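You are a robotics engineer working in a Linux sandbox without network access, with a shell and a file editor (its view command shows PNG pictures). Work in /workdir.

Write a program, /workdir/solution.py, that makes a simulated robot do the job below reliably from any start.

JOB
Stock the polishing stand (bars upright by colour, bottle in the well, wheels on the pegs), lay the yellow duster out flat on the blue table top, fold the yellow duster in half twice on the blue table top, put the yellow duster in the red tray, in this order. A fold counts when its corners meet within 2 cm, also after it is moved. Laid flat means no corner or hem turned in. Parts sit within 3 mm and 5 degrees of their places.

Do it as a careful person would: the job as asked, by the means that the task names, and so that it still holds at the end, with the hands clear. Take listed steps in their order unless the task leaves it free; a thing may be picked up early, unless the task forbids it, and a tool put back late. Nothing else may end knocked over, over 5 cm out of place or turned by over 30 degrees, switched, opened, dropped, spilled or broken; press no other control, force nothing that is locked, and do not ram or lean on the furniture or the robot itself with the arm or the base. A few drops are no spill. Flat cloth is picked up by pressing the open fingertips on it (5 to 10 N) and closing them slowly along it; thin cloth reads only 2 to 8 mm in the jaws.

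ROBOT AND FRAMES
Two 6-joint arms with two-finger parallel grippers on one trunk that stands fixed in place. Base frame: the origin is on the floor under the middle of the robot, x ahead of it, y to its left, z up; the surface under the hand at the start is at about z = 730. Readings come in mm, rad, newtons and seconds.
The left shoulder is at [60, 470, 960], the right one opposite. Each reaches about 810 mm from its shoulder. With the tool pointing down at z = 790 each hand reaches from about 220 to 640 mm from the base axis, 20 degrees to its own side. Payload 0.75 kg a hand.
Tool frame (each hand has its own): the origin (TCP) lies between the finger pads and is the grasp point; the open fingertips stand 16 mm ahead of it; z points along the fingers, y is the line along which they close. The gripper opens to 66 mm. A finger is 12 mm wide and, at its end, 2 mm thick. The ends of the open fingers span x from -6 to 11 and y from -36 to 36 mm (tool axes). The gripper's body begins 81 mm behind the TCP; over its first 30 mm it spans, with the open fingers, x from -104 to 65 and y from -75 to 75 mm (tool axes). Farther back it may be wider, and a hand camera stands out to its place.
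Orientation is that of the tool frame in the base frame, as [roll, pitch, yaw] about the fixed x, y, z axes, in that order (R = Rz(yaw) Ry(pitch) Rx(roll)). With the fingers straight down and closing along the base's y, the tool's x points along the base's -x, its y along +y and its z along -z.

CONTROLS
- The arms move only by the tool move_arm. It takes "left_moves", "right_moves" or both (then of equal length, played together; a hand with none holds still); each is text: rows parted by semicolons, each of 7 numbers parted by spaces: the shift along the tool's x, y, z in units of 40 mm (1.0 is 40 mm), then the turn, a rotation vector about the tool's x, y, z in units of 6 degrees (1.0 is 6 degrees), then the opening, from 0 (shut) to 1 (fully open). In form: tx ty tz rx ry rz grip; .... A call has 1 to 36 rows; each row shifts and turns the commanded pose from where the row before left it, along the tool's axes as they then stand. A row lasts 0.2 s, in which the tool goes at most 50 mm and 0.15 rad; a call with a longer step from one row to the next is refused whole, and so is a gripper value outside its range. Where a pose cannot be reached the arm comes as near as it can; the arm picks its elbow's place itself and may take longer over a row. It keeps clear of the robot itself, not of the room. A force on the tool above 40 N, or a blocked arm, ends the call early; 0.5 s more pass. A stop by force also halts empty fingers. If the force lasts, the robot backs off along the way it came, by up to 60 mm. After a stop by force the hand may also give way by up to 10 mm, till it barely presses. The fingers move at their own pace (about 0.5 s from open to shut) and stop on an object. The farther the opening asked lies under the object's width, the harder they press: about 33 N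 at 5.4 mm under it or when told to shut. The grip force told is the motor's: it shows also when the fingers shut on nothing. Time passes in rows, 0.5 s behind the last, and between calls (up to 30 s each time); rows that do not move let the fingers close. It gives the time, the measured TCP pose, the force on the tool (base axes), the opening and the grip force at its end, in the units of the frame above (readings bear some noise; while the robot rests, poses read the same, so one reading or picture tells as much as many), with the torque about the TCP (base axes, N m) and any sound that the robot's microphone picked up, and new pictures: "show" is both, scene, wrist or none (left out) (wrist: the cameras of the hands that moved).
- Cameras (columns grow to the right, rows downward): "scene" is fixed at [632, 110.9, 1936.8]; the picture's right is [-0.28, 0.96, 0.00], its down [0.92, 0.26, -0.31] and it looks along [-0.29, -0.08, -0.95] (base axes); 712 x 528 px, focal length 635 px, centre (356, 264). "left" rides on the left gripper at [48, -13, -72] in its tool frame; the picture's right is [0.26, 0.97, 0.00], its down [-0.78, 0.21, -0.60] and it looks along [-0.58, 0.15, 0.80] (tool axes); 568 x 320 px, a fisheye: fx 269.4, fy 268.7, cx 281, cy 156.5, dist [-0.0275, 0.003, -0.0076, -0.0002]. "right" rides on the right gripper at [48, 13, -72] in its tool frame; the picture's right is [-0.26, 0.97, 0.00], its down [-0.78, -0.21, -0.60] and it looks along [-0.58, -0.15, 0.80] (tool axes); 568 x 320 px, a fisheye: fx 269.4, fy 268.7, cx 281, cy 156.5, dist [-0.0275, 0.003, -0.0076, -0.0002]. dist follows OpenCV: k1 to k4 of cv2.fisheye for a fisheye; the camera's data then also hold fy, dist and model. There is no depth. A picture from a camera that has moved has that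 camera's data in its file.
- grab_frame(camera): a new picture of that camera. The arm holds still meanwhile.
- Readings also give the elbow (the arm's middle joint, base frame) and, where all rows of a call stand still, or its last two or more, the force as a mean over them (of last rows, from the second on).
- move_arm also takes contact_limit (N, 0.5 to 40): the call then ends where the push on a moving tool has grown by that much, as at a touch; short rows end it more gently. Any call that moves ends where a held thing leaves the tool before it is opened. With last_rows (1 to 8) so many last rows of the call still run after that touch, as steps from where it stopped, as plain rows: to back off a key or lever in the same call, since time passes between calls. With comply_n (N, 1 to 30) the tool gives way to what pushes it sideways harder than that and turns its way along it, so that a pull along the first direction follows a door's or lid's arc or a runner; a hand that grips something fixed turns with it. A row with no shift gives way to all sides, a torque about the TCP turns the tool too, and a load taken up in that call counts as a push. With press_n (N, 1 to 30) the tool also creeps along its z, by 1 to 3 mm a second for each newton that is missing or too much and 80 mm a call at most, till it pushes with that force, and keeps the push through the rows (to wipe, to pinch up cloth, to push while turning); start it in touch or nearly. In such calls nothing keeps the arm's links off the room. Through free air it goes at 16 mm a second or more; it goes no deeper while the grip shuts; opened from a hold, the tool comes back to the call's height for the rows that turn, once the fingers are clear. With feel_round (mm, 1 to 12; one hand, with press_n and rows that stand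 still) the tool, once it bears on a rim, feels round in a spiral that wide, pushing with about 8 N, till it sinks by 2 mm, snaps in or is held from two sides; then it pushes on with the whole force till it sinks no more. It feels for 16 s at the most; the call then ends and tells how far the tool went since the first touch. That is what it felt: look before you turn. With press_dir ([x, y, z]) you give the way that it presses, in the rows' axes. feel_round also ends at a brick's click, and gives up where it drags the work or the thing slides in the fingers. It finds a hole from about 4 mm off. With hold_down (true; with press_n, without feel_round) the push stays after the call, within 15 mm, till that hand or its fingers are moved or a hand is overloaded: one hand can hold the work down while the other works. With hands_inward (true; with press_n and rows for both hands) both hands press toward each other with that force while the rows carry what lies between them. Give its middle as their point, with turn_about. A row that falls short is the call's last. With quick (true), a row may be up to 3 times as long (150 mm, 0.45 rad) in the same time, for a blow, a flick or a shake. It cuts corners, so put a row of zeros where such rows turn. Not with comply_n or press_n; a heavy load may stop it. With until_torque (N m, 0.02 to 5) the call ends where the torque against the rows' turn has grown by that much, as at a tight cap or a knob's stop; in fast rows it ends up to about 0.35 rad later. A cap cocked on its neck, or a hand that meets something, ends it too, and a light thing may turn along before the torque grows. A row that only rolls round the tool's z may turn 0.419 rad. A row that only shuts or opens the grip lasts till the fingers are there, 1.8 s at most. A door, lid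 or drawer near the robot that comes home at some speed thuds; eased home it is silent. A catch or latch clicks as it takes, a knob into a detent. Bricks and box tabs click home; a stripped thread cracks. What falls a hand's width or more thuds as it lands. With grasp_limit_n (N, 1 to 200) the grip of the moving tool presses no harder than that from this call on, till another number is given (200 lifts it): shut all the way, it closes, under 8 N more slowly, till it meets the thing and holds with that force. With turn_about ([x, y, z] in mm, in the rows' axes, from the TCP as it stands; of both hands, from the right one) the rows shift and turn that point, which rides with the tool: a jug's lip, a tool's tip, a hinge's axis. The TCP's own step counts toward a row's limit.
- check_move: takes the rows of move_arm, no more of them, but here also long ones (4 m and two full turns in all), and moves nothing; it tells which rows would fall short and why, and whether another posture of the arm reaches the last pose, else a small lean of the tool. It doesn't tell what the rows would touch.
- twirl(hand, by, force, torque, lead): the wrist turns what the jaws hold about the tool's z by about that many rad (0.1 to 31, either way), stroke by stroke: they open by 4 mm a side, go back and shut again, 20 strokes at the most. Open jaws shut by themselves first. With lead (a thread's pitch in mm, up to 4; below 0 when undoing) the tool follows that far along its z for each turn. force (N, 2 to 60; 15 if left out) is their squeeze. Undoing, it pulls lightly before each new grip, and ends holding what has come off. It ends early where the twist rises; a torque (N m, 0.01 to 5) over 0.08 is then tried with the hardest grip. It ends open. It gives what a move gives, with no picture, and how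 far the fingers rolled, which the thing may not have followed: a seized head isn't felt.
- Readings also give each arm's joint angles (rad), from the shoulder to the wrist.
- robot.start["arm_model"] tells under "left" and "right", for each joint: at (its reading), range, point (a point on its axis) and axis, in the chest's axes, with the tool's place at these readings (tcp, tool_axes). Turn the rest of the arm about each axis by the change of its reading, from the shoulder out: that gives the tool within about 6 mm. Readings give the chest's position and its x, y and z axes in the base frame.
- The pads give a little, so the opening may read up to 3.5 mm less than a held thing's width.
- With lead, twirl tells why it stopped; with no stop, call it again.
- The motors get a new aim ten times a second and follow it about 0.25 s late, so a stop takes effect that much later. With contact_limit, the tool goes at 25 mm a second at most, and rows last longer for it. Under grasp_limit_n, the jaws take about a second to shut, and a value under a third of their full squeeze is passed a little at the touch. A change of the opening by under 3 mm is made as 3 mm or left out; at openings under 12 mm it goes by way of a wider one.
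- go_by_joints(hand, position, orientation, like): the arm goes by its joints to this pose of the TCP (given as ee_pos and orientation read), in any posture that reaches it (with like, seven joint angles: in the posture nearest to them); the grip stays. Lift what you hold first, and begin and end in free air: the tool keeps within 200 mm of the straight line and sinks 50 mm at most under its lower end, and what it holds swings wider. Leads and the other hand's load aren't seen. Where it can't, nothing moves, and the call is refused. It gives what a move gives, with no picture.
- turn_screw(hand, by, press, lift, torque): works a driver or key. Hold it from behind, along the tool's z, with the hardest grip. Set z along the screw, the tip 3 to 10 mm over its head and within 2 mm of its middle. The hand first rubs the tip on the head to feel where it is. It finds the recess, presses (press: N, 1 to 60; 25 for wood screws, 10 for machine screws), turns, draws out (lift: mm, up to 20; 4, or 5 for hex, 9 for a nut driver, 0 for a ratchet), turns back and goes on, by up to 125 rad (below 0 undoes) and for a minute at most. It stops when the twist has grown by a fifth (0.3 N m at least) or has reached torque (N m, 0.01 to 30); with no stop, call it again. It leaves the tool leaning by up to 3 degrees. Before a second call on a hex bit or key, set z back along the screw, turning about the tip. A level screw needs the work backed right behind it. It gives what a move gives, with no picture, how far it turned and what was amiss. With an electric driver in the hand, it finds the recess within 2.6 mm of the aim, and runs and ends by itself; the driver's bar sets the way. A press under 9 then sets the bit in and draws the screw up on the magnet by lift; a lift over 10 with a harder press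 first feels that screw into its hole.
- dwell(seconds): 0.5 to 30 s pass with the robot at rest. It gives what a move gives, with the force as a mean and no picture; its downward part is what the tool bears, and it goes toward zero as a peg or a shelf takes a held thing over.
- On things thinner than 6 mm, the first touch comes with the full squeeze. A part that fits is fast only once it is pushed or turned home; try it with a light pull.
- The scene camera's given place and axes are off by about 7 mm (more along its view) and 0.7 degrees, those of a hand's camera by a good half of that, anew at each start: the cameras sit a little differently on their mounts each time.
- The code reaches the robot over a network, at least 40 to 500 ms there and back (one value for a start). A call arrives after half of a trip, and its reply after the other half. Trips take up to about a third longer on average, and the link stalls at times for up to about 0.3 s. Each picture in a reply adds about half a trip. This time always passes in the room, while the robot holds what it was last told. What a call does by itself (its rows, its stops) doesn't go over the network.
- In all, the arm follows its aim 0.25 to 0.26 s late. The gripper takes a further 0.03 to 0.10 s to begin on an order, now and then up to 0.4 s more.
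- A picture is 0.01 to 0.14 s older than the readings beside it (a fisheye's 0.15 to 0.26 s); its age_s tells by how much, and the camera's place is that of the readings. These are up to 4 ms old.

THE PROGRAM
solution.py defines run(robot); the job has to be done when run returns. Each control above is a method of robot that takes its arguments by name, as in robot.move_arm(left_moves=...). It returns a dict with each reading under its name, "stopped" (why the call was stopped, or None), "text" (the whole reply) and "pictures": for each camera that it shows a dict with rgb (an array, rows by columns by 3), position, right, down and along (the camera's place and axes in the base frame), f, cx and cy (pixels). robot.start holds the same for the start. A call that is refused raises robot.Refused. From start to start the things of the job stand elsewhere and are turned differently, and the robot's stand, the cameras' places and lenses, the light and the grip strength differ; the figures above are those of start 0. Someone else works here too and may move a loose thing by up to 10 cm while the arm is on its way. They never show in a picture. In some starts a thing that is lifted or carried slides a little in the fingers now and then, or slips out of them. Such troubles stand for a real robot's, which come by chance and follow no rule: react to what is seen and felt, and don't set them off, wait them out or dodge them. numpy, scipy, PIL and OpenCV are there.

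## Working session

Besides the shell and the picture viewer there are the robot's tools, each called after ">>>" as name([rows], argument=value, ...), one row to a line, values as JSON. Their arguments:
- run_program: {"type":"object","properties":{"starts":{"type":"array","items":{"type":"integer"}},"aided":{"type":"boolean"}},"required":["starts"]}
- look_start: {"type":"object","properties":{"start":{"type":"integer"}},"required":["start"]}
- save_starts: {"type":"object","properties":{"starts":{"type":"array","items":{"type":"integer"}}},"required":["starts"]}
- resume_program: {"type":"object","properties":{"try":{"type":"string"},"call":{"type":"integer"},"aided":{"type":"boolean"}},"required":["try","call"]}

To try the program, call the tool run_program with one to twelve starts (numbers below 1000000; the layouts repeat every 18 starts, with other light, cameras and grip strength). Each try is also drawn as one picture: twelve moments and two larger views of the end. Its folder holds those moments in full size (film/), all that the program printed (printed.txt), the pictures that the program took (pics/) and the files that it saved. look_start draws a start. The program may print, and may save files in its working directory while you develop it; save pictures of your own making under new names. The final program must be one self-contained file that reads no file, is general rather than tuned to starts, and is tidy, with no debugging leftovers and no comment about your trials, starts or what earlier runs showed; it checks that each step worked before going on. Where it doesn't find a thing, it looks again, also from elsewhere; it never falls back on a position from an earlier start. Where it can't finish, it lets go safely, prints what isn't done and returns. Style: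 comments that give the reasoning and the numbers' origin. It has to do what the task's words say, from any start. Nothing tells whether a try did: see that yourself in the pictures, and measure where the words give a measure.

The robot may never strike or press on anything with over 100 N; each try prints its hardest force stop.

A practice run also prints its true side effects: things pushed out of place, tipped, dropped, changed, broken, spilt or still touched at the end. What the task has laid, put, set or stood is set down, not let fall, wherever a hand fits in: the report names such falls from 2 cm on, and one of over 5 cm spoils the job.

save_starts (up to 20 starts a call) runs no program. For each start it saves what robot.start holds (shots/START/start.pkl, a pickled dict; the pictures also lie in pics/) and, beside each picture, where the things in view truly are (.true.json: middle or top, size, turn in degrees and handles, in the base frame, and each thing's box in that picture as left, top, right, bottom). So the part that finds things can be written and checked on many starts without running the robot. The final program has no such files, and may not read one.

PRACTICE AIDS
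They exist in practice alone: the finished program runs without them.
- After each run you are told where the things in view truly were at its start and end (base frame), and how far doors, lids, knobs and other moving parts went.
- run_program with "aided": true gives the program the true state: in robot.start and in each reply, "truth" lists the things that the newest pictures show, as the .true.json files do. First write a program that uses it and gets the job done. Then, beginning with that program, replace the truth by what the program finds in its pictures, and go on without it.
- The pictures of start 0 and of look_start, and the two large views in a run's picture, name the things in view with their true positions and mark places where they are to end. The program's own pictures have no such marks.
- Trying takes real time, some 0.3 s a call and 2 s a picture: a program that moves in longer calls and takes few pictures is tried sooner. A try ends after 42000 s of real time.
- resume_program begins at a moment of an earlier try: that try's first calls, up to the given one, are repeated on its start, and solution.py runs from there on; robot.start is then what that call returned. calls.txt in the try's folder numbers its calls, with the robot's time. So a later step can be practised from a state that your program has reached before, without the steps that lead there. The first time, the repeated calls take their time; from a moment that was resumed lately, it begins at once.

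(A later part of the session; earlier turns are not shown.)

```bash
cd /workdir && cat src/70_duster.py
```

```text
# ---------------------------------------------------------------- spreading the duster
#
# The duster keeps a crease wherever it is bent back sharply. So a corner that may be turned in is never
# pinched, and the piece in the jaws, which can't turn over, always goes in front when the duster is laid.

X, Y = np.eye(2)
# A hem is pinched with one finger on the bare table, so that no strip is left over that could turn under.
HEM_DEPTH, HEM_END = SPAN / 2 - 3.5, 15.0
HANG = SIDE - 14                        # of the duster below two such pinches
TRAIL = SIDE * 2 ** 0.5 - 28            # and below one such pinch
LAYER = 2.5                             # the duster's thickness
LONG_GRIP = 185.0                       # hands farther apart than this lean little, and hold most of a hem
OPEN_SHARE = 0.72                       # a duster that covers more of its area can't be lying double
TOE = 15 * DEG                          # bows the hanging duster so that its lower corners point away from the robot


class Spreader(Pincher):
    true_hem = X                        # the direction from the hem that the last lay left free, into the duster
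    moves_left = 90                     # it takes about ten to spread it, but luck varies widely

    @property
    def lane(self):
        """From where to where along y the table is free between stand and tray."""
        return self.stand(box_points(*STAND_BOX))[:, 1].max(), self.tray(TRAY)[:, 1].min()

    @property
    def bed(self):
        """The middle of the duster's place: in that lane, as near as platform and table allow."""
        near = max(PLATFORM_X + 84, self.table.p[0] - TABLE_HALF[0] + 20)
        # The right arm runs out of reach when the table stands far to the left, so keep to the stand's side.
        return np.array([near + SIDE / 2, min(self.lane[0] + SIDE / 2 + 34, np.mean(self.lane))])

    @property
    def farthest(self):
        """How far ahead the fingertips may go, for the rails on the wall."""
        return self.table.p[0] + TABLE_HALF[0] - 46

    def duster(self, height=2.0):
        """The duster's outline in a new picture from above."""
        for _ in range(3):
            view = self.look()
            cloth = cloth_in(view, height)
            if cloth:
                self.find_tray(view)
                return cloth
        raise Lost

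    def within_reach(self, middle, apart, toe=0.0):
        """Whether both hands, side by side, can hold the duster so far apart about this point."""
        columns, body = self.obstacles(), hand_points(8)
        return all(any(arm.room(pose) > 0.08 and columns.clearance(pose(body)) > 10 and pose(HAND_BODY)[:, 2].min() > TABLE_Z + 15
                       for pose in reaching(arm, middle + side * apart / 2 * np.r_[Y, 0], -side * np.pi / 2,
                                            least_lean(apart), self.rolls[arm.name] - side * toe))
                   for arm, side in zip(self.arms, (1, -1)))

    def hem_grip(self, cloth, hem, exact, deeper=0.0, away=False):
        """Both hands' poses as far apart on a hem as they can get, or None. With the hands side by side the
        hem faces the robot, or else `away` from it. An `exact` grip has both corners with the ridges along the hem."""
        stations = [HEM_END, hem.length - HEM_END]
        if not exact:
            stations += [station for trim in (20, 45, 70) for station in (HEM_END + trim, hem.length - HEM_END - trim)
                         if hem.length - trim > LONG_GRIP + 2 * HEM_END]
        options, grips = {}, []
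        for arm, station in itertools.product(self.arms, stations):
            at_corner = station < 30 or hem.whole and station > hem.length - 30
            spot = cloth.nearest(hem.start + station * hem.way) + (HEM_DEPTH + deeper) * hem.inward
            turns = (-10, 0, 10) if exact else (-10, 0, 10, 80, 90, 100) if at_corner else (-20, -10, 0, 10, 20, 70, 90, 110)
            options[arm, station] = self.pinch_options(arm, spot, hem.way, turns, SPAN)
        for left, right in itertools.permutations(stations, 2):
            if (abs(left - right) > min(LONG_GRIP, hem.length - 2 * HEM_END - 1)
                    and (cross(hem.inward, hem.way) * (left - right) < 0) == away):
                pair = self.best_pair(options[self.left, left], options[self.right, right])
                if pair:
                    grips.append((pair[0] - abs(left - right) / 20, *pair[1:]))
        return min(grips, key=lambda grip: grip[0])[1:] if grips else None

    def take_hem(self, hem, grip):
        """Pinch a hem. Returns how far apart to hold the hands, the y for their middle that keeps the duster
        in its lane, and how long it hangs."""
        note("HEM", hem.start, hem.end, hem.chance, hem.doubt)
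        apart = self.pinch_both(*grip) - 5
        spare = max(0.0, SIDE - 2 * HEM_END - apart)        # of the held hem, beyond the second hand
        corner_right = norm(tips(self.right)[:2] - hem.start) < hem.length / 2
        self.true_hem = X if spare > 0.8 * SIDE or hem.whole else Y if corner_right else -Y
        return apart, self.bed[1] - spare * (0.45 if corner_right else 0.0), np.hypot(HANG, 0.7 * spare)

    def fling(self, points, apart, toe=0.0):
        """Lift what both hands hold to the first of the points, take it through the others and let go."""
        here, start = (tips(self.left) + tips(self.right))[:2] / 2, points[0]
        via = at((2 * here + start[:2]) / 3, 0.5 * (start[2] - TABLE_Z))
        self.carry_both([via, start - 45 * UP, start], apart, toe=toe, fling=points[1:])
        self.let_go(*self.arms)

    def lay_back(self, hem, grip):
        """Take the duster by a hem that faces the robot, and lay it on its place from the far edge to the near one."""
        apart, y, length = self.take_hem(hem, grip)
        end, toe = np.array([self.bed[0] - SIDE / 2 + 30, y]), TOE * (apart > LONG_GRIP)
        run = min(265.0, self.farthest - 70 - end[0])
        while run > 200 and not self.within_reach(at(end + run * X, length + 40), apart, toe):
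            run -= 5
        note("run", run, apart)
        self.fling(flinging(end, X, run - 230, run, length), apart, toe)

    def lay_forward(self, hem, grip, away):
        """Take the duster by a hem and lay it so that the opposite hem lies before the robot.

        If the held hem faces the robot, this turns the duster over, and that hem is laid back on top of it.
        """
        apart, y, length = self.take_hem(hem, grip)
        end = np.array([self.bed[0] + SIDE / 2, y])
        start = max(0.0, end[0] - self.farthest + 30)
        while start < 80 and not self.within_reach(at(end - start * X, length + 40), apart):
            start += 5
        points = flinging(end, -X, start, 205, length)
        limit = end[0] - (0 if away else 95)
        while len(points) > 5 and not (points[-1][0] <= limit and self.within_reach(points[-1], apart)
                                       and self.within_reach(at(points[-1], 14), apart) | (not away)):
            points.pop()
        x, height = points[-1][0], points[-1][2] - TABLE_Z
        rest = [(x, 14)] if away else [(x, 0.7 * height), (x - 20, 0.4 * height), (x - 55, 26), (x - 80, 13)]
        note("run", start, apart, x, height)
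        if height > 14:
            points += list(paced([points[-1], *(at((x, y), height) for x, height in rest)], 24))[1:]
        self.true_hem = X
        self.fling(points, apart)

    def facing(self, cloth, hem):
        """The turn, and the place for the duster's middle, that bring a hem before both hands; or None."""
        angle = -angle_of(hem.inward)
        outline, ends = ((points - cloth.middle) @ rot_z(angle)[:2, :2].T for points in (cloth.outline, np.array([hem.start, hem.end])))
        near = self.bed[0] - SIDE / 2 + 8 if hem.length > LONG_GRIP else PLATFORM_X + 135     # close hands lean apart
        goal = np.array([min(near - ends[0, 0], self.farthest + 10 - outline[:, 0].max()), self.lane[0] + 28 - outline[:, 1].min()])
        reach = norm(goal + ends - self.right.shoulder[:2]).min()
        fits = goal[1] + outline[:, 1].max() < self.lane[1] + 10 and reach < 665 and abs(angle) < 75 * DEG    # more crumples it
        return (angle, goal) if fits and (abs(angle) > 10 * DEG or norm(goal - cloth.middle) > 12) else None

    def slide(self, cloth, angle, goal):
        """Press both open fingertips on the duster's middle, and turn and shift it on the table."""
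        arm, parts = self.left, eased(max(abs(angle) / 0.09, norm(goal - cloth.middle) / 8))
        heading = bearing(arm, (goal + cloth.middle) / 2) - angle / 2
        for lean in np.array([0, 9, -9, 18, -18, 27, 36]) * DEG:
            path = [tips_at(at(cloth.middle + part ** 2 * (goal - cloth.middle), 0), heading + part * angle, lean)
                    for part in [0, *parts]]
            if min(arm.room(pose) for pose in [hovering(path[0], 75), *path]) > 0.02:
                break
        note("SLIDE", angle / DEG, cloth.middle, goal, lean / DEG)
        self.touch(arm, path[0], FULL_OPEN, 4)
        self.stroke(arm, [pose.raised(arm.pose.p[2] - path[0].p[2]) for pose in path[1:]], FULL_OPEN, 4)
        self.go(arm, hovering(arm.pose, FLIGHT), speed=15)
        self.true_hem = X

    def trail(self, cloth, deeper, repeats):
        """Hang the duster from one of its tips, which untangles it, and lay it out from there."""
        # It folds most easily along its threads, and those run with the hems.
        places = [(-corner.inward, [(corner.point + (HEM_END + deeper) * leg + (HEM_DEPTH + deeper) * unit(other - other @ leg * leg), leg)
                                    if corner.angle > 70 * DEG else (corner.inside(28 + deeper), leg)
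                                    for leg, other in itertools.permutations(corner.legs)])
                  for corner in sorted(cloth.corners(), key=lambda corner: -corner.chance)]
        skip = max(0, repeats - 1) % 3          # taken by the same tip again, it falls the same way
        places = places[skip:] + places[:skip]
        for arm, (out, spots) in itertools.product(self.arms, places + [(X, [(cloth.middle, X), (cloth.middle, Y)])]):
            options = [option for spot, way in spots for option in self.pinch_options(arm, spot, way, (-10, 0, 10), SPAN + deeper)]
            if options:
                break
        # The tip is to go in front, and the wrist has to be able to turn it there.
        turn = self.trail_course() - angle_of(out)
        pose = min(options, key=lambda option: option[0] + abs(wrap(heading_of(option[1]) + turn + 45 * DEG)), default=(0, None))[1]
        self.pinch(arm, pose, SPAN + deeper)
        if arm is self.left:
            self.lay_trail(-45 * DEG + np.clip(wrap(heading_of(pose) + turn + 45 * DEG), -0.8, 0.8))
        else:                           # only fetch it
            self.carry(arm, [tips(arm) + 380 * UP, at(self.bed - (60, 60), 380)])

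    def trail_course(self):
        return max(42 * DEG, np.arccos(min(1.0, (self.farthest - 75 - PLATFORM_X - 130) / TRAIL)))

    def lay_trail(self, heading):
        """Lay what the left hand holds from the near right to the far left. What hangs lowest is always one of
        the duster's own corners, and that comes to lie before both hands."""
        arm, way = self.left, rot_z(self.trail_course())[:2, 0]
        end = np.array([PLATFORM_X + 130, self.bed[1] - 145]) + TRAIL * way
        start, *points = flinging(end, -way, TRAIL - 240, TRAIL - 10, TRAIL + 15)
        self.carry(arm, [at(tips(arm), max(200, tips(arm)[2] - TABLE_Z)), start - 40 * UP, start], heading, fling=points)
        self.let_go(arm)
        self.true_hem = X

    def pinning(self, point, level, way, width, step):
        """The pose with one fingertip at a point and the other `width` away along `way`, lower by `step`.
        Without that step the hand has the axes `level`."""
        R = rot(np.arctan(step / max(width, 25)) * np.cross(UP, np.r_[way, 0])) @ level
        return Pose(point - R @ PINCH + R[:, 1] * np.sign(R[:2, 1] @ way) * width / 2, R)

    def unroll(self, spot, way, lead, thickness, turns=(0, -15, 15)):
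        """Set the shut jaws down `lead` mm before a spot and slide them there. Then one fingertip pins the duster,
        and the other, a layer higher, strokes on along `way`."""
        options = [(*option, arm) for arm in self.arms
                   for option in self.pinch_options(arm, spot + 33 * way, left_of(way), turns, FULL_OPEN)]
        for _, level, arm in sorted(options, key=lambda option: option[0]):
            along = unit(level.R[:2, 1]) * np.sign(level.R[:2, 1] @ way)
            pin = spot + 25 * (way - along)
            first, last = (self.pinning(at(point, thickness), level.R, along, 0, -LAYER) for point in (pin - lead * along, pin))
            if min(arm.room(first), arm.room(hovering(first, 75))) > 0.02:
                self.park(self.other(arm))
                self.fly(arm, hovering(first, 75), opening=0)
                self.go(arm, first.raised(4), last.raised(4), speed=10)
                self.press(arm, 4, 4 + thickness)
                pin, widths = tips(arm), np.linspace(13, FULL_OPEN, 11)
                self.stroke(arm, [self.pinning(pin, level.R, along, width, -LAYER) for width in widths], widths, 4)
                note("unroll", arm.name, pin - (0, 0, 730), tips(arm) - pin)
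                self.go(arm, hovering(arm.pose, FLIGHT), speed=15)
                return
        note("unroll out of reach")

    def iron(self, cloth, corners):
        """Open corners that are turned onto the duster."""
        middle = cloth.quad().mean(0)
        for corner in corners:
            out, short = unit(corner - middle), norm(cloth.nearest(corner) - corner)
            note("IRON", corner, short)
            # The corner's tip lies twice as far in as its fold.
            self.unroll(corner - (2 * short + 15) * out, out, 0, LAYER, range(-45, 46, 15))

    def stretch(self, cloth):
        """Draw out the ripples that would make a fold run askew: press near each slack corner and pull outward."""
        for corner in cloth.slack_corners():
            out = unit(corner - cloth.middle)
            options = [(*option, arm) for arm in self.arms
                       for option in self.pinch_options(arm, corner - 24 * out, out, range(-90, 90, 30), 0)]
            if options:
                _, end, arm = min(options, key=lambda option: option[0])
                self.park(self.other(arm))
                self.touch(arm, end.moved(np.r_[-18 * out, 0]), 0, 3)
                self.play({arm: [arm.pose.moved(arm.slack + np.r_[step * out, 0]) for step in (4, 9, 14, 18)]}, pressing=True)
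                self.go(arm, arm.pose.raised(30), speed=6)      # slowly, since the soft arm springs back as it lifts
                self.let_go(arm)

    def put_down(self, arm):
        """Lay what one hand holds on the duster's place, clear of stand and tray, and let go."""
        end = self.bed - (SIDE / 2 - 30, 95)
        try:
            if holding(arm) and tips(arm)[2] > TABLE_Z + 60:
                if arm is self.left:
                    return self.lay_trail(None)
                self.carry(arm, [at(end + step * X, height) for step, height in ((190, 300), (120, 220), (20, 60), (0, 12))],
                           heading_of(arm.pose))
        except Lost:
            pass
        self.let_go(arm)

    def release(self):
        """Put down whatever the hands hold, and take them out of the picture. The left has more reach and goes last."""
        if holding(self.left) and self.right.width < 16:
            self.let_go(self.right)
            self.park(self.right)
        for arm in sorted(self.arms, key=holding):
            if arm.width < 16:
                self.put_down(arm)
            self.park(arm)

    def likely_hems(self, cloth, last, sheet):
        """The hems worth pinching after the lay `last`, the most promising first."""
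        opened = cloth.area > OPEN_SHARE * SIDE ** 2
        # Where that lay should have left a true hem, it may look less like one.
        trust = {"O": 0.6, "F": 0.6, "W": 0.2}.get(last, 0.0)
        # If the duster has come out short, the hem that was held is the one that lies turned in.
        suspect = opened and last in ("W", "L") and not (sheet and cloth.frame()[2][0] > SIDE - 8)

        def merit(hem):
            place = -1 if suspect and hem.inward[0] > 0.7 else hem.inward @ (self.true_hem * (not suspect, 1))
            return 2 * place + 4 * hem.chance + 3 * hem.whole + min(hem.length, SIDE - 10) / 12 - max(hem.doubt, 2.5)

        # On an open duster any long hem is a better bet than to begin anew.
        hems = [hem for hem in (cloth.sides() if sheet else cloth.hems()) if opened and hem.length > LONG_GRIP
                or hem.chance + trust * (hem.inward @ self.true_hem > 0.5) > 0.58]
        return sorted(hems, key=merit, reverse=True)

    def next_move(self, cloth, done):
        """A letter for the move that the duster needs next, and that move. `done` has the letters so far:
        Trail, Walk along a part of a hem, Lay by a whole hem, Forward, Over, Iron, Rotate, Stretch, and ! where one failed."""
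        failures, share = done[-6:].count("!"), cloth.area / SIDE ** 2
        lays = "".join(letter for letter in done.split("T")[-1] if letter in "WLFO")
        opened, turned, deeper = share > OPEN_SHARE, lays.endswith(("O", "F")), 3.0 * (failures % 3)
        anew = "T", lambda: self.trail(cloth, 2 * deeper, done[len(done.rstrip("T!")):].count("T"))
        # A duster that lies double passes for a smaller one, and a lay by its corners only clamps the layers.
        doubled = lays.endswith("LL") and not opened
        if not (done or opened) or doubled or len(lays) + failures >= (14 if opened or turned else 7 if share > 0.6 else 4):
            return anew
        sheet = share > 0.85 and cloth.square()
        if (sheet or turned) and not done.endswith("I"):
            corners = [corner for corner, short in zip(cloth.quad(), cloth.shortfalls())
                       if BLUNT <= short < 45 and (sheet or corner[0] < cloth.middle[0])]
            if corners:
                return "I", lambda: self.iron(cloth, corners)
        # A corner that ironing hasn't opened is turned under. If a fling doesn't free it, it has to come on top.
        since = done.replace("O", "T").split("T")[-1]
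        over = sheet and since.count("LI") + since.count("WI") > 1
        hems = self.likely_hems(cloth, lays[-1:], sheet)
        for hem in hems:
            for away, exact in itertools.product((False, True), (True, False) if hem.whole else (False,)):
                if away and not (hem.whole or opened and hem.length > LONG_GRIP + 2 * HEM_END):
                    continue
                grip = self.hem_grip(cloth, hem, exact, deeper, away)
                if grip and (away or over):
                    return "F" if away else "O", lambda: self.lay_forward(hem, grip, away)
                if grip:
                    return "L" if hem.whole else "W", lambda: self.lay_back(hem, grip)
                if hem.whole and not exact and hem.inward[0] > 0.8 and not done.endswith("R") and self.facing(cloth, hem):
                    return "R", lambda: self.slide(cloth, *self.facing(cloth, hem))
        for hem in hems if "R" not in done[-2:] else ():
            if self.facing(cloth, hem):
                return "R", lambda: self.slide(cloth, *self.facing(cloth, hem))
        return anew

    def spread(self):
        """Lay the duster out flat. Returns its outline.

        Trailed, it shows a corner with a stretch of its hems. Held there and at a point of one hem, it hangs
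        with that corner's other hem free, and so that shows whole when it is laid. By that it is laid out.
        """
        done = ""
        while self.moves_left > 0:
            self.moves_left -= 1
            try:
                cloth = self.duster()
                cloth_truth(self, "SPREAD?")
                note("RECT", cloth.frame()[2], cloth.shortfalls(), cloth.area ** .5, [(round(float(k.doubt), 1), round(float(k.chance), 1)) for k in cloth.corners() if k.doubt < 4.5], [(round(h.length), h.whole) for h in cloth.hems()])
                self.done = done  # dbg
                checkpoint(self)
                # A corner that has been ironed open stands up a little, and so looks shorter.
                flat = cloth.flat(BLUNT + 4 * done.endswith(("I", "S")))
                if flat and (done.endswith("S") or not len(cloth.slack_corners())):
                    note("FLAT")
                    return cloth
                letter, move = ("S", lambda: self.stretch(cloth)) if flat else self.next_move(cloth, done)
                done += letter
                note("DOING", done)
                move()
            except Lost:
                done += "!"
                note("LOST", done, [l.split(", in ")[1] for l in traceback.format_exc().split("\n") if ", in " in l][1:])
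            self.release()
        raise Failed("the duster could not be laid out flat")
```

```bash
cd /workdir && cat src/55_cloth.py src/10_arm.py
```

```text
# ---------------------------------------------------------------- seeing the duster

SIDE = 292.0                            # of the square duster, measured in pictures of it lying flat
STEP = 2.0
BLUNT = 10.0                            # a corner that stays so far inside the square is turned in
SHORTEST_HEM = 85.0                     # on less there is no room for both hands


def cross(a, b):
    return a[..., 0] * b[..., 1] - a[..., 1] * b[..., 0]


def meeting(first, second):
    """Where two lines, a point and a direction each, cross."""
    (a, u), (b, v) = first, second
    return a + u * cross(b - a, v) / (cross(u, v) + 1e-9)


class Corner:
    """A point of the outline with the directions of the two borders that leave it."""

    def __init__(self, point, legs, bow, view):
        self.point, self.legs = point, legs
        self.inward = unit(legs[0] + legs[1])
        self.angle = np.arccos(np.clip(legs[0] @ legs[1], -1, 1))
        # How unlike the duster's own corner it is, whose hems run straight and at a right angle: 1 to 2 for those.
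        self.doubt = abs(self.angle - np.pi / 2) / (10 * DEG) + bow / 2
        # Folds make corners too, but mostly blunt ones, and their bulges are unevenly lit.
        grid = np.array([(a, b, 1) for a in range(5, 50, 3) for b in range(5, 50, 3) if a + b < 62], float)
        shade = np.log(view.colours(view.project(grid @ [[*legs[0], 0], [*legs[1], 0], at(point, 2)]), 0.5)[:, :2].mean(1) + 4)
        uneven = np.std(shade - grid @ np.linalg.lstsq(grid, shade, rcond=None)[0])
        self.chance = 1 / (1 + np.exp(max(0.0, self.angle - np.pi / 2) / (10 * DEG)) * (uneven / 0.06) ** 1.6)

    @property
    def clean(self):
        return self.doubt < 3.3

    def inside(self, depth):
        return self.point + depth * self.inward


class Hem:
    """A straight stretch of the outline from a corner on; a whole one ends at the next corner."""

    def __init__(self, start, end, side, whole, chance=1.0, doubt=0.0):
        self.start, self.end, self.whole, self.chance, self.doubt = start, end, whole, chance, doubt
        self.way, self.length = unit(end - start), norm(end - start)
        self.inward = side * left_of(self.way)


class Cloth:
    """The duster's outline on the table, counterclockwise, with a point every STEP mm."""

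    def __init__(self, view, blob, height):
        self.view = view
        contours = cv2.findContours(blob.astype(np.uint8), cv2.RETR_EXTERNAL, cv2.CHAIN_APPROX_NONE)[0]
        pixels = gaussian_filter1d(max(contours, key=len)[:, 0].astype(float), 1.0, axis=0, mode="wrap")
        pixels = self.on_edge(pixels)
        points = view.lift(pixels, height)[:, :2]
        if cross(points, np.roll(points, -1, 0)).sum() < 0:
            points = points[::-1]
        along = np.r_[0, np.cumsum(norm(points - np.roll(points, -1, 0)))]
        self.outline = np.array([np.interp(np.arange(0, along[-1], STEP), along[:-1], axis) for axis in points.T]).T
        self.area = cross(points, np.roll(points, -1, 0)).sum() / 2
        self.middle = view.lift(mask_pixels(blob).mean(0), height)[:2]
        pixels = view.project(np.c_[self.outline, np.full(len(self.outline), TABLE_Z + height)])
        columns, rows = np.rint(pixels).astype(int).T
        self.free = view.shows(pixels) & grown(view.clear, -3)[rows.clip(0, blob.shape[0] - 1),
                                                               columns.clip(0, blob.shape[1] - 1)]

    def on_edge(self, pixels):
        """Move border pixels to where the colour is half way from yellow to its surroundings."""
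        along = unit(np.roll(pixels, -2, 0) - np.roll(pixels, 2, 0))
        normals, offsets = np.c_[-along[:, 1], along[:, 0]], np.arange(-3, 3.1, 0.5)
        yellow = self.view.colours(pixels[:, None] + offsets[:, None] * normals[:, None]) @ (1.0, 0.3, -1.0)
        change = np.diff(yellow, axis=1) ** 2
        shift = change @ (offsets[1:] - 0.25) / (change.sum(1) + 1e-6)
        return pixels + gaussian_filter1d(shift, 1.0, mode="wrap")[:, None] * normals

    def corners(self):
        """The outline's convex bends, sharpest first."""
        points, span = self.outline, int(30 / STEP)
        back, ahead = unit(np.roll(points, span, 0) - points), unit(np.roll(points, -span, 0) - points)
        angles = np.arctan2(cross(ahead, back), np.sum(ahead * back, 1)) % (2 * np.pi)
        found = []
        for k in np.argsort(angles):
            around = np.arange(k - span, k + span + 1) % len(points)
            if angles[k] > 140 * DEG or angles[around].min() < angles[k] or not self.free[around[5:-5]].all():
                continue
            lines, bow = [], 0.0
            for side in (1, -1):
                leg = (k + side * np.arange(int(8 / STEP), int(60 / STEP))) % len(points)
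                leg = points[leg[self.free[leg]]] if self.free[leg].sum() > 8 else points[leg]
                axes = np.linalg.svd(leg - leg.mean(0))[2]
                lines.append((leg.mean(0), axes[0] * np.sign(axes[0] @ (leg.mean(0) - points[k]))))
                bow = max(bow, np.abs((leg - leg.mean(0)) @ axes[1]).max())
            meet = meeting(*lines)
            blunt = norm(meet - points[k])
            found.append(Corner(meet if blunt < 8 else points[k], (lines[0][1], lines[1][1]), max(bow, blunt / 3), self.view))
        return found

    def hems(self):
        """The straight stretches of the outline that begin at a corner."""
        corners, found = [corner for corner in self.corners() if corner.doubt < 4.5], []
        for corner, side in itertools.product(corners, (1, -1)):
            first = np.argmin(norm(self.outline - corner.point))
            indices = (first + side * np.arange(int((SIDE + 24) / STEP))) % len(self.outline)
            run = self.outline[indices] - corner.point
            for k in range(len(run) - 1, int(SHORTEST_HEM / STEP), -1):
                way, length = unit(run[k]), norm(run[k])
                if (np.abs(cross(run[:k], way)).max() < 4 + length / 30 and way @ corner.legs[side < 0] > np.cos(20 * DEG)
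                        and length > SHORTEST_HEM and self.free[indices[:k]].mean() > 0.8):
                    partners = [other for other in corners if norm(other.point - corner.point - run[k]) < 28
                                and norm(other.point - corner.point) > SIDE - 30]
                    if not partners or partners[0].chance < corner.chance:
                        found.append(Hem(corner.point, corner.point + run[k], side, False, corner.chance, corner.doubt))
                    if partners and side > 0:
                        # A fold across the duster has two square corners as well, so a whole hem is less sure.
                        other = partners[0]
                        chance = np.sort([corner.chance, other.chance]) @ (0.3, 0.7) - 0.15
                        found.append(Hem(corner.point, other.point, side, True, chance, max(corner.doubt, other.doubt)))
                    break
        return found

    def rectangle(self):
        """Corners of the rectangle along whose sides most of the outline runs, counterclockwise."""
        points = self.outline[self.free]
        (x, y), size, angle = cv2.minAreaRect(points.astype(np.float32))

        def misses(v):
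            local = np.abs((points - v[:2]) @ rot_z(v[2])[:2, :2])
            return (local - v[3:]).max(1)

        v = least_squares(misses, [x, y, angle * DEG, size[0] / 2, size[1] / 2], loss="cauchy",
                          f_scale=2.0, x_scale=[1, 1, 0.01, 1, 1]).x
        return v[:2] + (v[3:] * [(1, 1), (-1, 1), (-1, -1), (1, -1)]) @ rot_z(v[2])[:2, :2].T

    def frame(self):
        """That rectangle's middle, the direction of its sides that point away from the robot, and its depth and width."""
        corners = self.rectangle()
        sides = np.roll(corners, -1, 0) - corners
        k = np.argmax(unit(sides)[:, 0])
        return corners.mean(0), unit(sides[k]), norm(sides[[k, k - 1]])

    def chord(self, point, way, half_width=12.0):
        """The middle and the length of the cloth's extent along `way` through a point."""
        offsets = self.outline - point
        along = offsets[np.abs(cross(offsets, way)) < half_width] @ way
        if not along.min(initial=0) < 0 < along.max(initial=0):
            raise Lost
        back, front = np.median(along[along < 0]), np.median(along[along > 0])
        return point + (back + front) / 2 * way, front - back

    def edge(self, point, way, half_width):
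        """Where that extent ends."""
        middle, length = self.chord(point, way, half_width)
        return middle + length / 2 * way

    def nearest(self, point):
        return self.outline[np.argmin(norm(self.outline - point))]

    def square(self):
        """Whether the whole square shows, its corners perhaps turned in."""
        return np.abs(sides_of(self.rectangle()) - SIDE).max() < 22

    def quad(self):
        """Where the hems would meet if they ran straight on at each corner of that rectangle."""
        corners, meets = self.rectangle(), []
        for k, corner in enumerate(corners):
            lines = []
            for other in corners[[k - 1, k - 3]]:
                way, offsets = unit(other - corner), self.outline - corner
                along, aside = offsets @ way, cross(way, offsets)
                near = (np.abs(aside) < 25) & (along > 30) & (along < 150)
                fit = least_squares(lambda v: v[0] + v[1] * along[near] / 100 - aside[near], [0, 0], loss="cauchy").x if near.any() else (0, 0)
                lines.append((corner + fit[0] * left_of(way), way + fit[1] / 100 * left_of(way)))
            meets.append(meeting(*lines))
        return np.array(meets)

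    def shortfalls(self):
        """How far the outline stays from each of those points."""
        return np.array([norm(self.outline - corner).min() for corner in self.quad()])

    def sides(self):
        """The hems of that square, less what is turned in at their ends."""
        corners, trims = self.quad(), [1.4 * short * (short > BLUNT) for short in self.shortfalls().clip(0, 35)]
        ways = unit(corners - np.roll(corners, 1, 0))
        return [Hem(corners[k - 1] + trims[k - 1] * ways[k], corners[k] - trims[k] * ways[k], 1, True,
                    1 - 0.6 * (trims[k - 1] > 0) - 0.6 * (trims[k] > 0)) for k in range(4)]

    def flat(self, blunt):
        return (self.area > 0.96 * SIDE ** 2 and np.abs(sides_of(self.rectangle()) - SIDE).max() < 14
                and sides_of(self.quad()).min() > SIDE - 24 and self.shortfalls().max() < blunt)

    def slack_corners(self):
        """The ends of the diagonals that ripples have shortened. The corners' roundness takes 8 mm of a taut one."""
        ends = np.array([self.nearest(corner) for corner in self.quad()])
        return ends[norm(ends - np.roll(ends, 2, 0)) < SIDE * 2 ** 0.5 - 13]

    def folded(self, length):
        """Whether the outline is a neat rectangle, half the duster's side by `length`. A fold's bend takes up to 5 mm,
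        and layers that miss each other by 2 cm add 1 cm or more."""
        size = np.sort(self.frame()[2])
        excess = size - (SIDE / 2, length)
        return -11 < excess.min() and excess.max() < 10 and self.area > 0.93 * size.prod() and self.shortfalls().max() < 18


def sides_of(corners):
    return norm(corners - np.roll(corners, -1, 0))


def cloth_in(view, height=2.0):
    """The duster as a picture shows it, taken to lie so high over the table; None if it doesn't show."""
    # The arms are known only roughly by their poses. Better, all that is neither duster nor table hides something.
    known, view.clear = view.clear, np.ones_like(view.clear)
    yellow, (u, v) = view.painted("yellow"), (view.chroma - view.reference).transpose(2, 0, 1)
    view.clear = known | grown(grown(yellow | (v - u > -0.2) & (view.light > 22), 2), -2)
    found = blobs(grown(grown(yellow, 2), -2), 300)
    return Cloth(view, found[0], height) if found else None
# ---------------------------------------------------------------- arms

ROW_MM, ROW_RAD = 48.0, 0.145           # just under what a row may do


class Arm:
    """One arm. Its joint angles are taken in the right arm's sense and always with the elbow up."""

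    def __init__(self, name, start):
        self.name = name
        model = start["arm_model"][name]
        points, chest = np.array(model["point"]), np.array([0.0, 0.0, start["chest position"][2]])
        upper = points[3] - points[1]
        self.shoulder = points[1] + chest
        self.upper, self.fore = norm(upper), norm(points[5] - points[3])
        self.hand = norm(np.array(model["tcp"]) - points[5])
        self.crook = np.arctan2(norm(upper[:2]), upper[2]) - model["at"][1]
        ranges = np.delete(np.array(model["range"]), 2, axis=0)
        # Stay off the joints' ends, off the stretched elbow and off the straight wrist.
        self.low = np.maximum(ranges[:, 0] + 0.08, [-9, -9, self.crook + 0.27, -2.0, 0.2, -9])
        self.high = np.minimum(ranges[:, 1] - 0.06, [9, 9, 2.75, 2.0, 9, 9])
        self.senses = np.where([1, 0, 0, 1, 0, 1], -np.sign(self.shoulder[1]), 1)      # the left arm is the mirror image
        self.offset = np.zeros(6)       # true joint angles less their readings, found by calibration
        self.side = np.zeros(6)         # the way each joint last moved, -1 to 1
        self.slack = np.zeros(3)        # how far the aim lies inside what the hand presses on
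        self.aim_R = DOWN.copy()        # rows are given in the commanded axes; they start straight down
        self.opening = FULL_OPEN
        self.read(start)

    def read(self, reply):
        turn = Rotation.from_euler("xyz", reply[self.name + "_orientation"]).as_matrix()
        self.read_pose = Pose(reply[self.name + "_ee_pos"], turn)
        self.read_q = self.solve(self.read_pose)
        self.strayed = np.abs(np.delete(reply[self.name + "_joint angles"], 2) * self.senses - self.read_q).max() > 0.4
        self.width = reply[self.name + "_width"]
        self.force = np.array(reply[self.name + "_contact_force"])

    @property
    def q(self):
        return self.read_q + self.offset

    @property
    def pose(self):
        return self.forward(self.q)

    def joints_at(self, q):
        """Elbow and wrist."""
        heading = rot_z(q[0])
        elbow = self.shoulder + heading @ rot_y(q[1] + self.crook)[:, 2] * self.upper
        return elbow, elbow + heading @ rot_y(q[1] + q[2])[:, 2] * self.fore

    def forward(self, q):
        R = rot_z(q[0]) @ rot_y(q[1] + q[2]) @ rot_z(q[3]) @ rot_y(q[4]) @ rot_z(q[5])
        return Pose(self.joints_at(q)[1] + self.hand * R[:, 2], R)

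    def solve(self, pose):
        """Joint angles for a tool pose; beyond its reach the arm comes out stretched."""
        w = pose.p - self.hand * pose.R[:, 2] - self.shoulder
        cos_bend = (w @ w - self.upper ** 2 - self.fore ** 2) / (2 * self.upper * self.fore)
        bend = np.arccos(np.clip(cos_bend, -1, 1))
        slope = np.arctan2(np.hypot(w[0], w[1]), w[2])
        slope -= np.arctan2(self.fore * np.sin(bend), self.upper + self.fore * np.cos(bend))
        heading = np.arctan2(w[1], w[0])
        M = (rot_z(heading) @ rot_y(slope + bend)).T @ pose.R
        return np.array([heading, slope - self.crook, bend + self.crook, np.arctan2(M[1, 2], M[0, 2]),
                         np.arccos(np.clip(M[2, 2], -1, 1)), np.arctan2(M[2, 1], -M[2, 0])])

    def room(self, pose):
        """How far the joint nearest to its limit stays off it; below zero the pose is out of reach."""
        q = self.solve(pose)
        return min((q - self.low).min(), (self.high - q).min())

    def play(self, q):
        """How far friction leaves each joint behind its aim: half the gap between the step responses
        in the two directions. It grows with the load, so at the shoulder with the wrist's reach."""
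        reach = norm((self.joints_at(q)[1] - self.shoulder)[:2])
        return np.array([2.2, 2.5 + 0.028 * reach, 4.0, 2.0, 2.0, 1.0]) * 1e-3

    def find_aim(self):
        """Reckon the commanded axes anew, since stops change them. Parked, the hand droops 22 mrad from them."""
        self.aim_R = rot(-0.022 * rot_z(self.q[0])[:, 1]) @ self.forward(self.read_q + self.play(self.q) * self.side).R

    def aims(self, path):
        """Poses to command so that the true hand runs through `path`, friction allowed for."""
        last, side = self.q, self.side.copy()
        poses, sides = [self.forward(self.read_q + self.play(last) * side).moved(self.slack)], [side]
        for pose in path:
            q = np.clip(self.solve(pose), self.low - 0.05, self.high + 0.05)
            side = np.clip(side + (q - last) / 1e-3, -1, 1)     # a step of 2 mrad counts as a reversal
            poses.append(self.forward(q - self.offset + self.play(q) * side))
            sides.append(side)
            last = q
        return poses, sides

    def swing(self, goal, here=None, speed=34.0):
        """A path through free air: the TCP on a straight line, the wrist unwinding as its joints must."""
        here = here or self.pose
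        q0, q1 = self.solve(here), self.solve(goal)

        def along(part):
            by_joints = self.forward(q0 + part * (q1 - q0))
            return Pose(here.p + part * (goal.p - here.p), by_joints.R)

        steps = [along(part) for part in np.linspace(0, 1, 9)]
        if min(self.room(pose) for pose in steps[1:-1]) < min(0.0, self.room(here)):
            def along(part):
                return self.forward(q0 + part * (q1 - q0))
            steps = [along(part) for part in np.linspace(0, 1, 9)]
        return [along(part) for part in eased(rows_needed(steps, speed))]


def rows_needed(poses, speed):
    pairs = list(zip(poses, poses[1:]))
    return max(sum(norm(b.p - a.p) for a, b in pairs) / speed,
               sum(norm(rotvec(b.R @ a.R.T)) for a, b in pairs) / 0.11)


def eased(rows):
    """Fractions of a way that takes `rows` rows at full speed, with a soft start and stop."""
    count = int(np.ceil(rows + (1.5 if rows > 1 else 0.5)))
    index = np.arange(count) + 0.5
    pace = np.minimum(1.0, np.minimum(index, count - index) / 1.5)
    return np.cumsum(pace) / pace.sum()


def line(start, goal, speed=30.0):
    """A straight path, `speed` mm a row at the most."""
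    return [start.toward(goal, part) for part in eased(rows_needed([start, goal], speed))]


def through(poses, speed=30.0):
    return [pose for a, b in zip(poses, poses[1:]) for pose in line(a, b, speed)]


class Mover:
    """Plays paths of true tool poses on the robot."""

    def __init__(self, robot):
        self.robot = robot
        self.left, self.right = Arm("left", robot.start), Arm("right", robot.start)
        self.arms = (self.left, self.right)

    def other(self, arm):
        return self.left if arm is self.right else self.right

    def play(self, paths, openings=None, pressing=False, **options):
        """Run {arm: poses}. `openings` gives an arm one width, or one for each pose.

        With `pressing` the path ends against something. Returns why the robot stopped, or None.
        """
        count = max(len(path) for path in paths.values())
        tracks = {}
        for arm, path in paths.items():
            widths = list(np.atleast_1d((openings or {}).get(arm, arm.opening)))
            widths += widths[-1:] * (count - len(widths))
            tracks[arm] = (*arm.aims(list(path) + [path[-1]] * (count - len(path))), widths)
        rows = {arm: [] for arm in paths}
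        for i in range(count):
            pieces = max(max(norm(aims[i + 1].p - aims[i].p) / ROW_MM,
                             norm(rotvec(aims[i + 1].R @ aims[i].R.T)) / ROW_RAD)
                         for aims, _, _ in tracks.values())
            pieces = int(pieces / (3 if options.get("quick") else 1)) + 1
            for arm, (aims, sides, widths) in tracks.items():
                step = ((aims[i + 1].p - aims[i].p) / pieces, rotvec(aims[i + 1].R @ aims[i].R.T) / pieces)
                rows[arm] += [(*step, widths[i], sides[i + 1])] * pieces
        stopped = None
        for first in range(0, len(next(iter(rows.values()))), 36):
            stopped = self.send({arm: rows[arm][first:first + 36] for arm in paths}, options)
            if stopped:
                break
        for arm, path in paths.items():
            short = path[-1].p[2] - arm.pose.p[2]
            arm.slack = min(0.0, short) * UP if pressing and not stopped else np.zeros(3)
        return stopped

    def send(self, rows, options):
        texts, turns = {}, {}
        for arm, steps in rows.items():
            R, lines, turns[arm] = arm.aim_R, [], []
            for shift, turn, width, _ in steps:
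                numbers = [*(R.T @ shift / 40), *(R.T @ turn / (6 * DEG)), np.clip(width / FULL_OPEN, 0, 1)]
                lines.append(" ".join("%.5f" % number for number in numbers))
                R = rot(turn) @ R
                turns[arm].append(R)
            texts[arm.name + "_moves"] = ";".join(lines)
        reply = self.robot.move_arm(**texts, **options)
        for arm in self.arms:
            arm.read(reply)
        for arm, steps in rows.items():
            done = -1
            if reply["stopped"]:
                words = reply["stopped"].replace(":", " ").replace(",", " ").split()
                numbers = [int(b) for a, b in zip(words, words[1:]) if a == "row" and b.isdigit()]
                done = min(numbers[0], len(steps)) - 1 if numbers else -1
            arm.aim_R, arm.opening, arm.side = turns[arm][done], steps[done][2], steps[done][3]
            if "measured" in (reply["stopped"] or "") or norm(rotvec(arm.aim_R @ arm.read_pose.R.T)) > 5 * DEG:
                arm.aim_R = arm.read_pose.R     # the robot has taken its aim back to where it stands
        return reply["stopped"]

    def regain_posture(self, arm, goal):
        """Bring an arm whose elbow or wrist has flipped over to a goal in free air, in the posture that all plans assume."""
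        q = arm.solve(goal)
        try:
            arm.read(self.robot.go_by_joints(hand=arm.name, position=goal.p.tolist(), like=np.insert(q * arm.senses, 2, 0).tolist(),
                                             orientation=Rotation.from_matrix(goal.R).as_euler("xyz").tolist()))
        except self.robot.Refused:
            return
        arm.aim_R, arm.slack = goal.R, np.zeros(3)

    def go(self, arm, *goals, speed=30.0, opening=None, **options):
        """Straight lines through the goals."""
        openings = None if opening is None else {arm: opening}
        return self.play({arm: through([arm.pose, *goals], speed)}, openings, **options)

    def hold_still(self, openings, rows=1, **options):
        """Rows without motion, in which the fingers go to {arm: width, or one width for each row}."""
        steps = {arm: [(np.zeros(3), np.zeros(3), width, arm.side) for width in np.resize(widths, rows)]
                 for arm, widths in openings.items()}
        return self.send(steps, options)

    def press(self, arm, force, way):
        """Creep straight down, by about `way` mm, till the hand pushes with `force`."""
        rows = min(36, int(max(0.0, way) / 3.2) + 4)        # through the air it creeps 16 mm a second
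        self.play({arm: [arm.pose.raised(-1.5)] * rows}, pressing=True,
                  press_n=force, press_dir=list(arm.aim_R.T @ -UP))

    def settle(self, goals, within=1.2, tries=3):
        """Correct what friction has left between the hands and their goals."""
        for _ in range(tries):
            off = {arm: [goal] for arm, goal in goals.items()
                   if norm((arm.pose.p - goal.p) * [1, 1, 0.5]) > within}
            if not off:
                return
            self.play(off)
```

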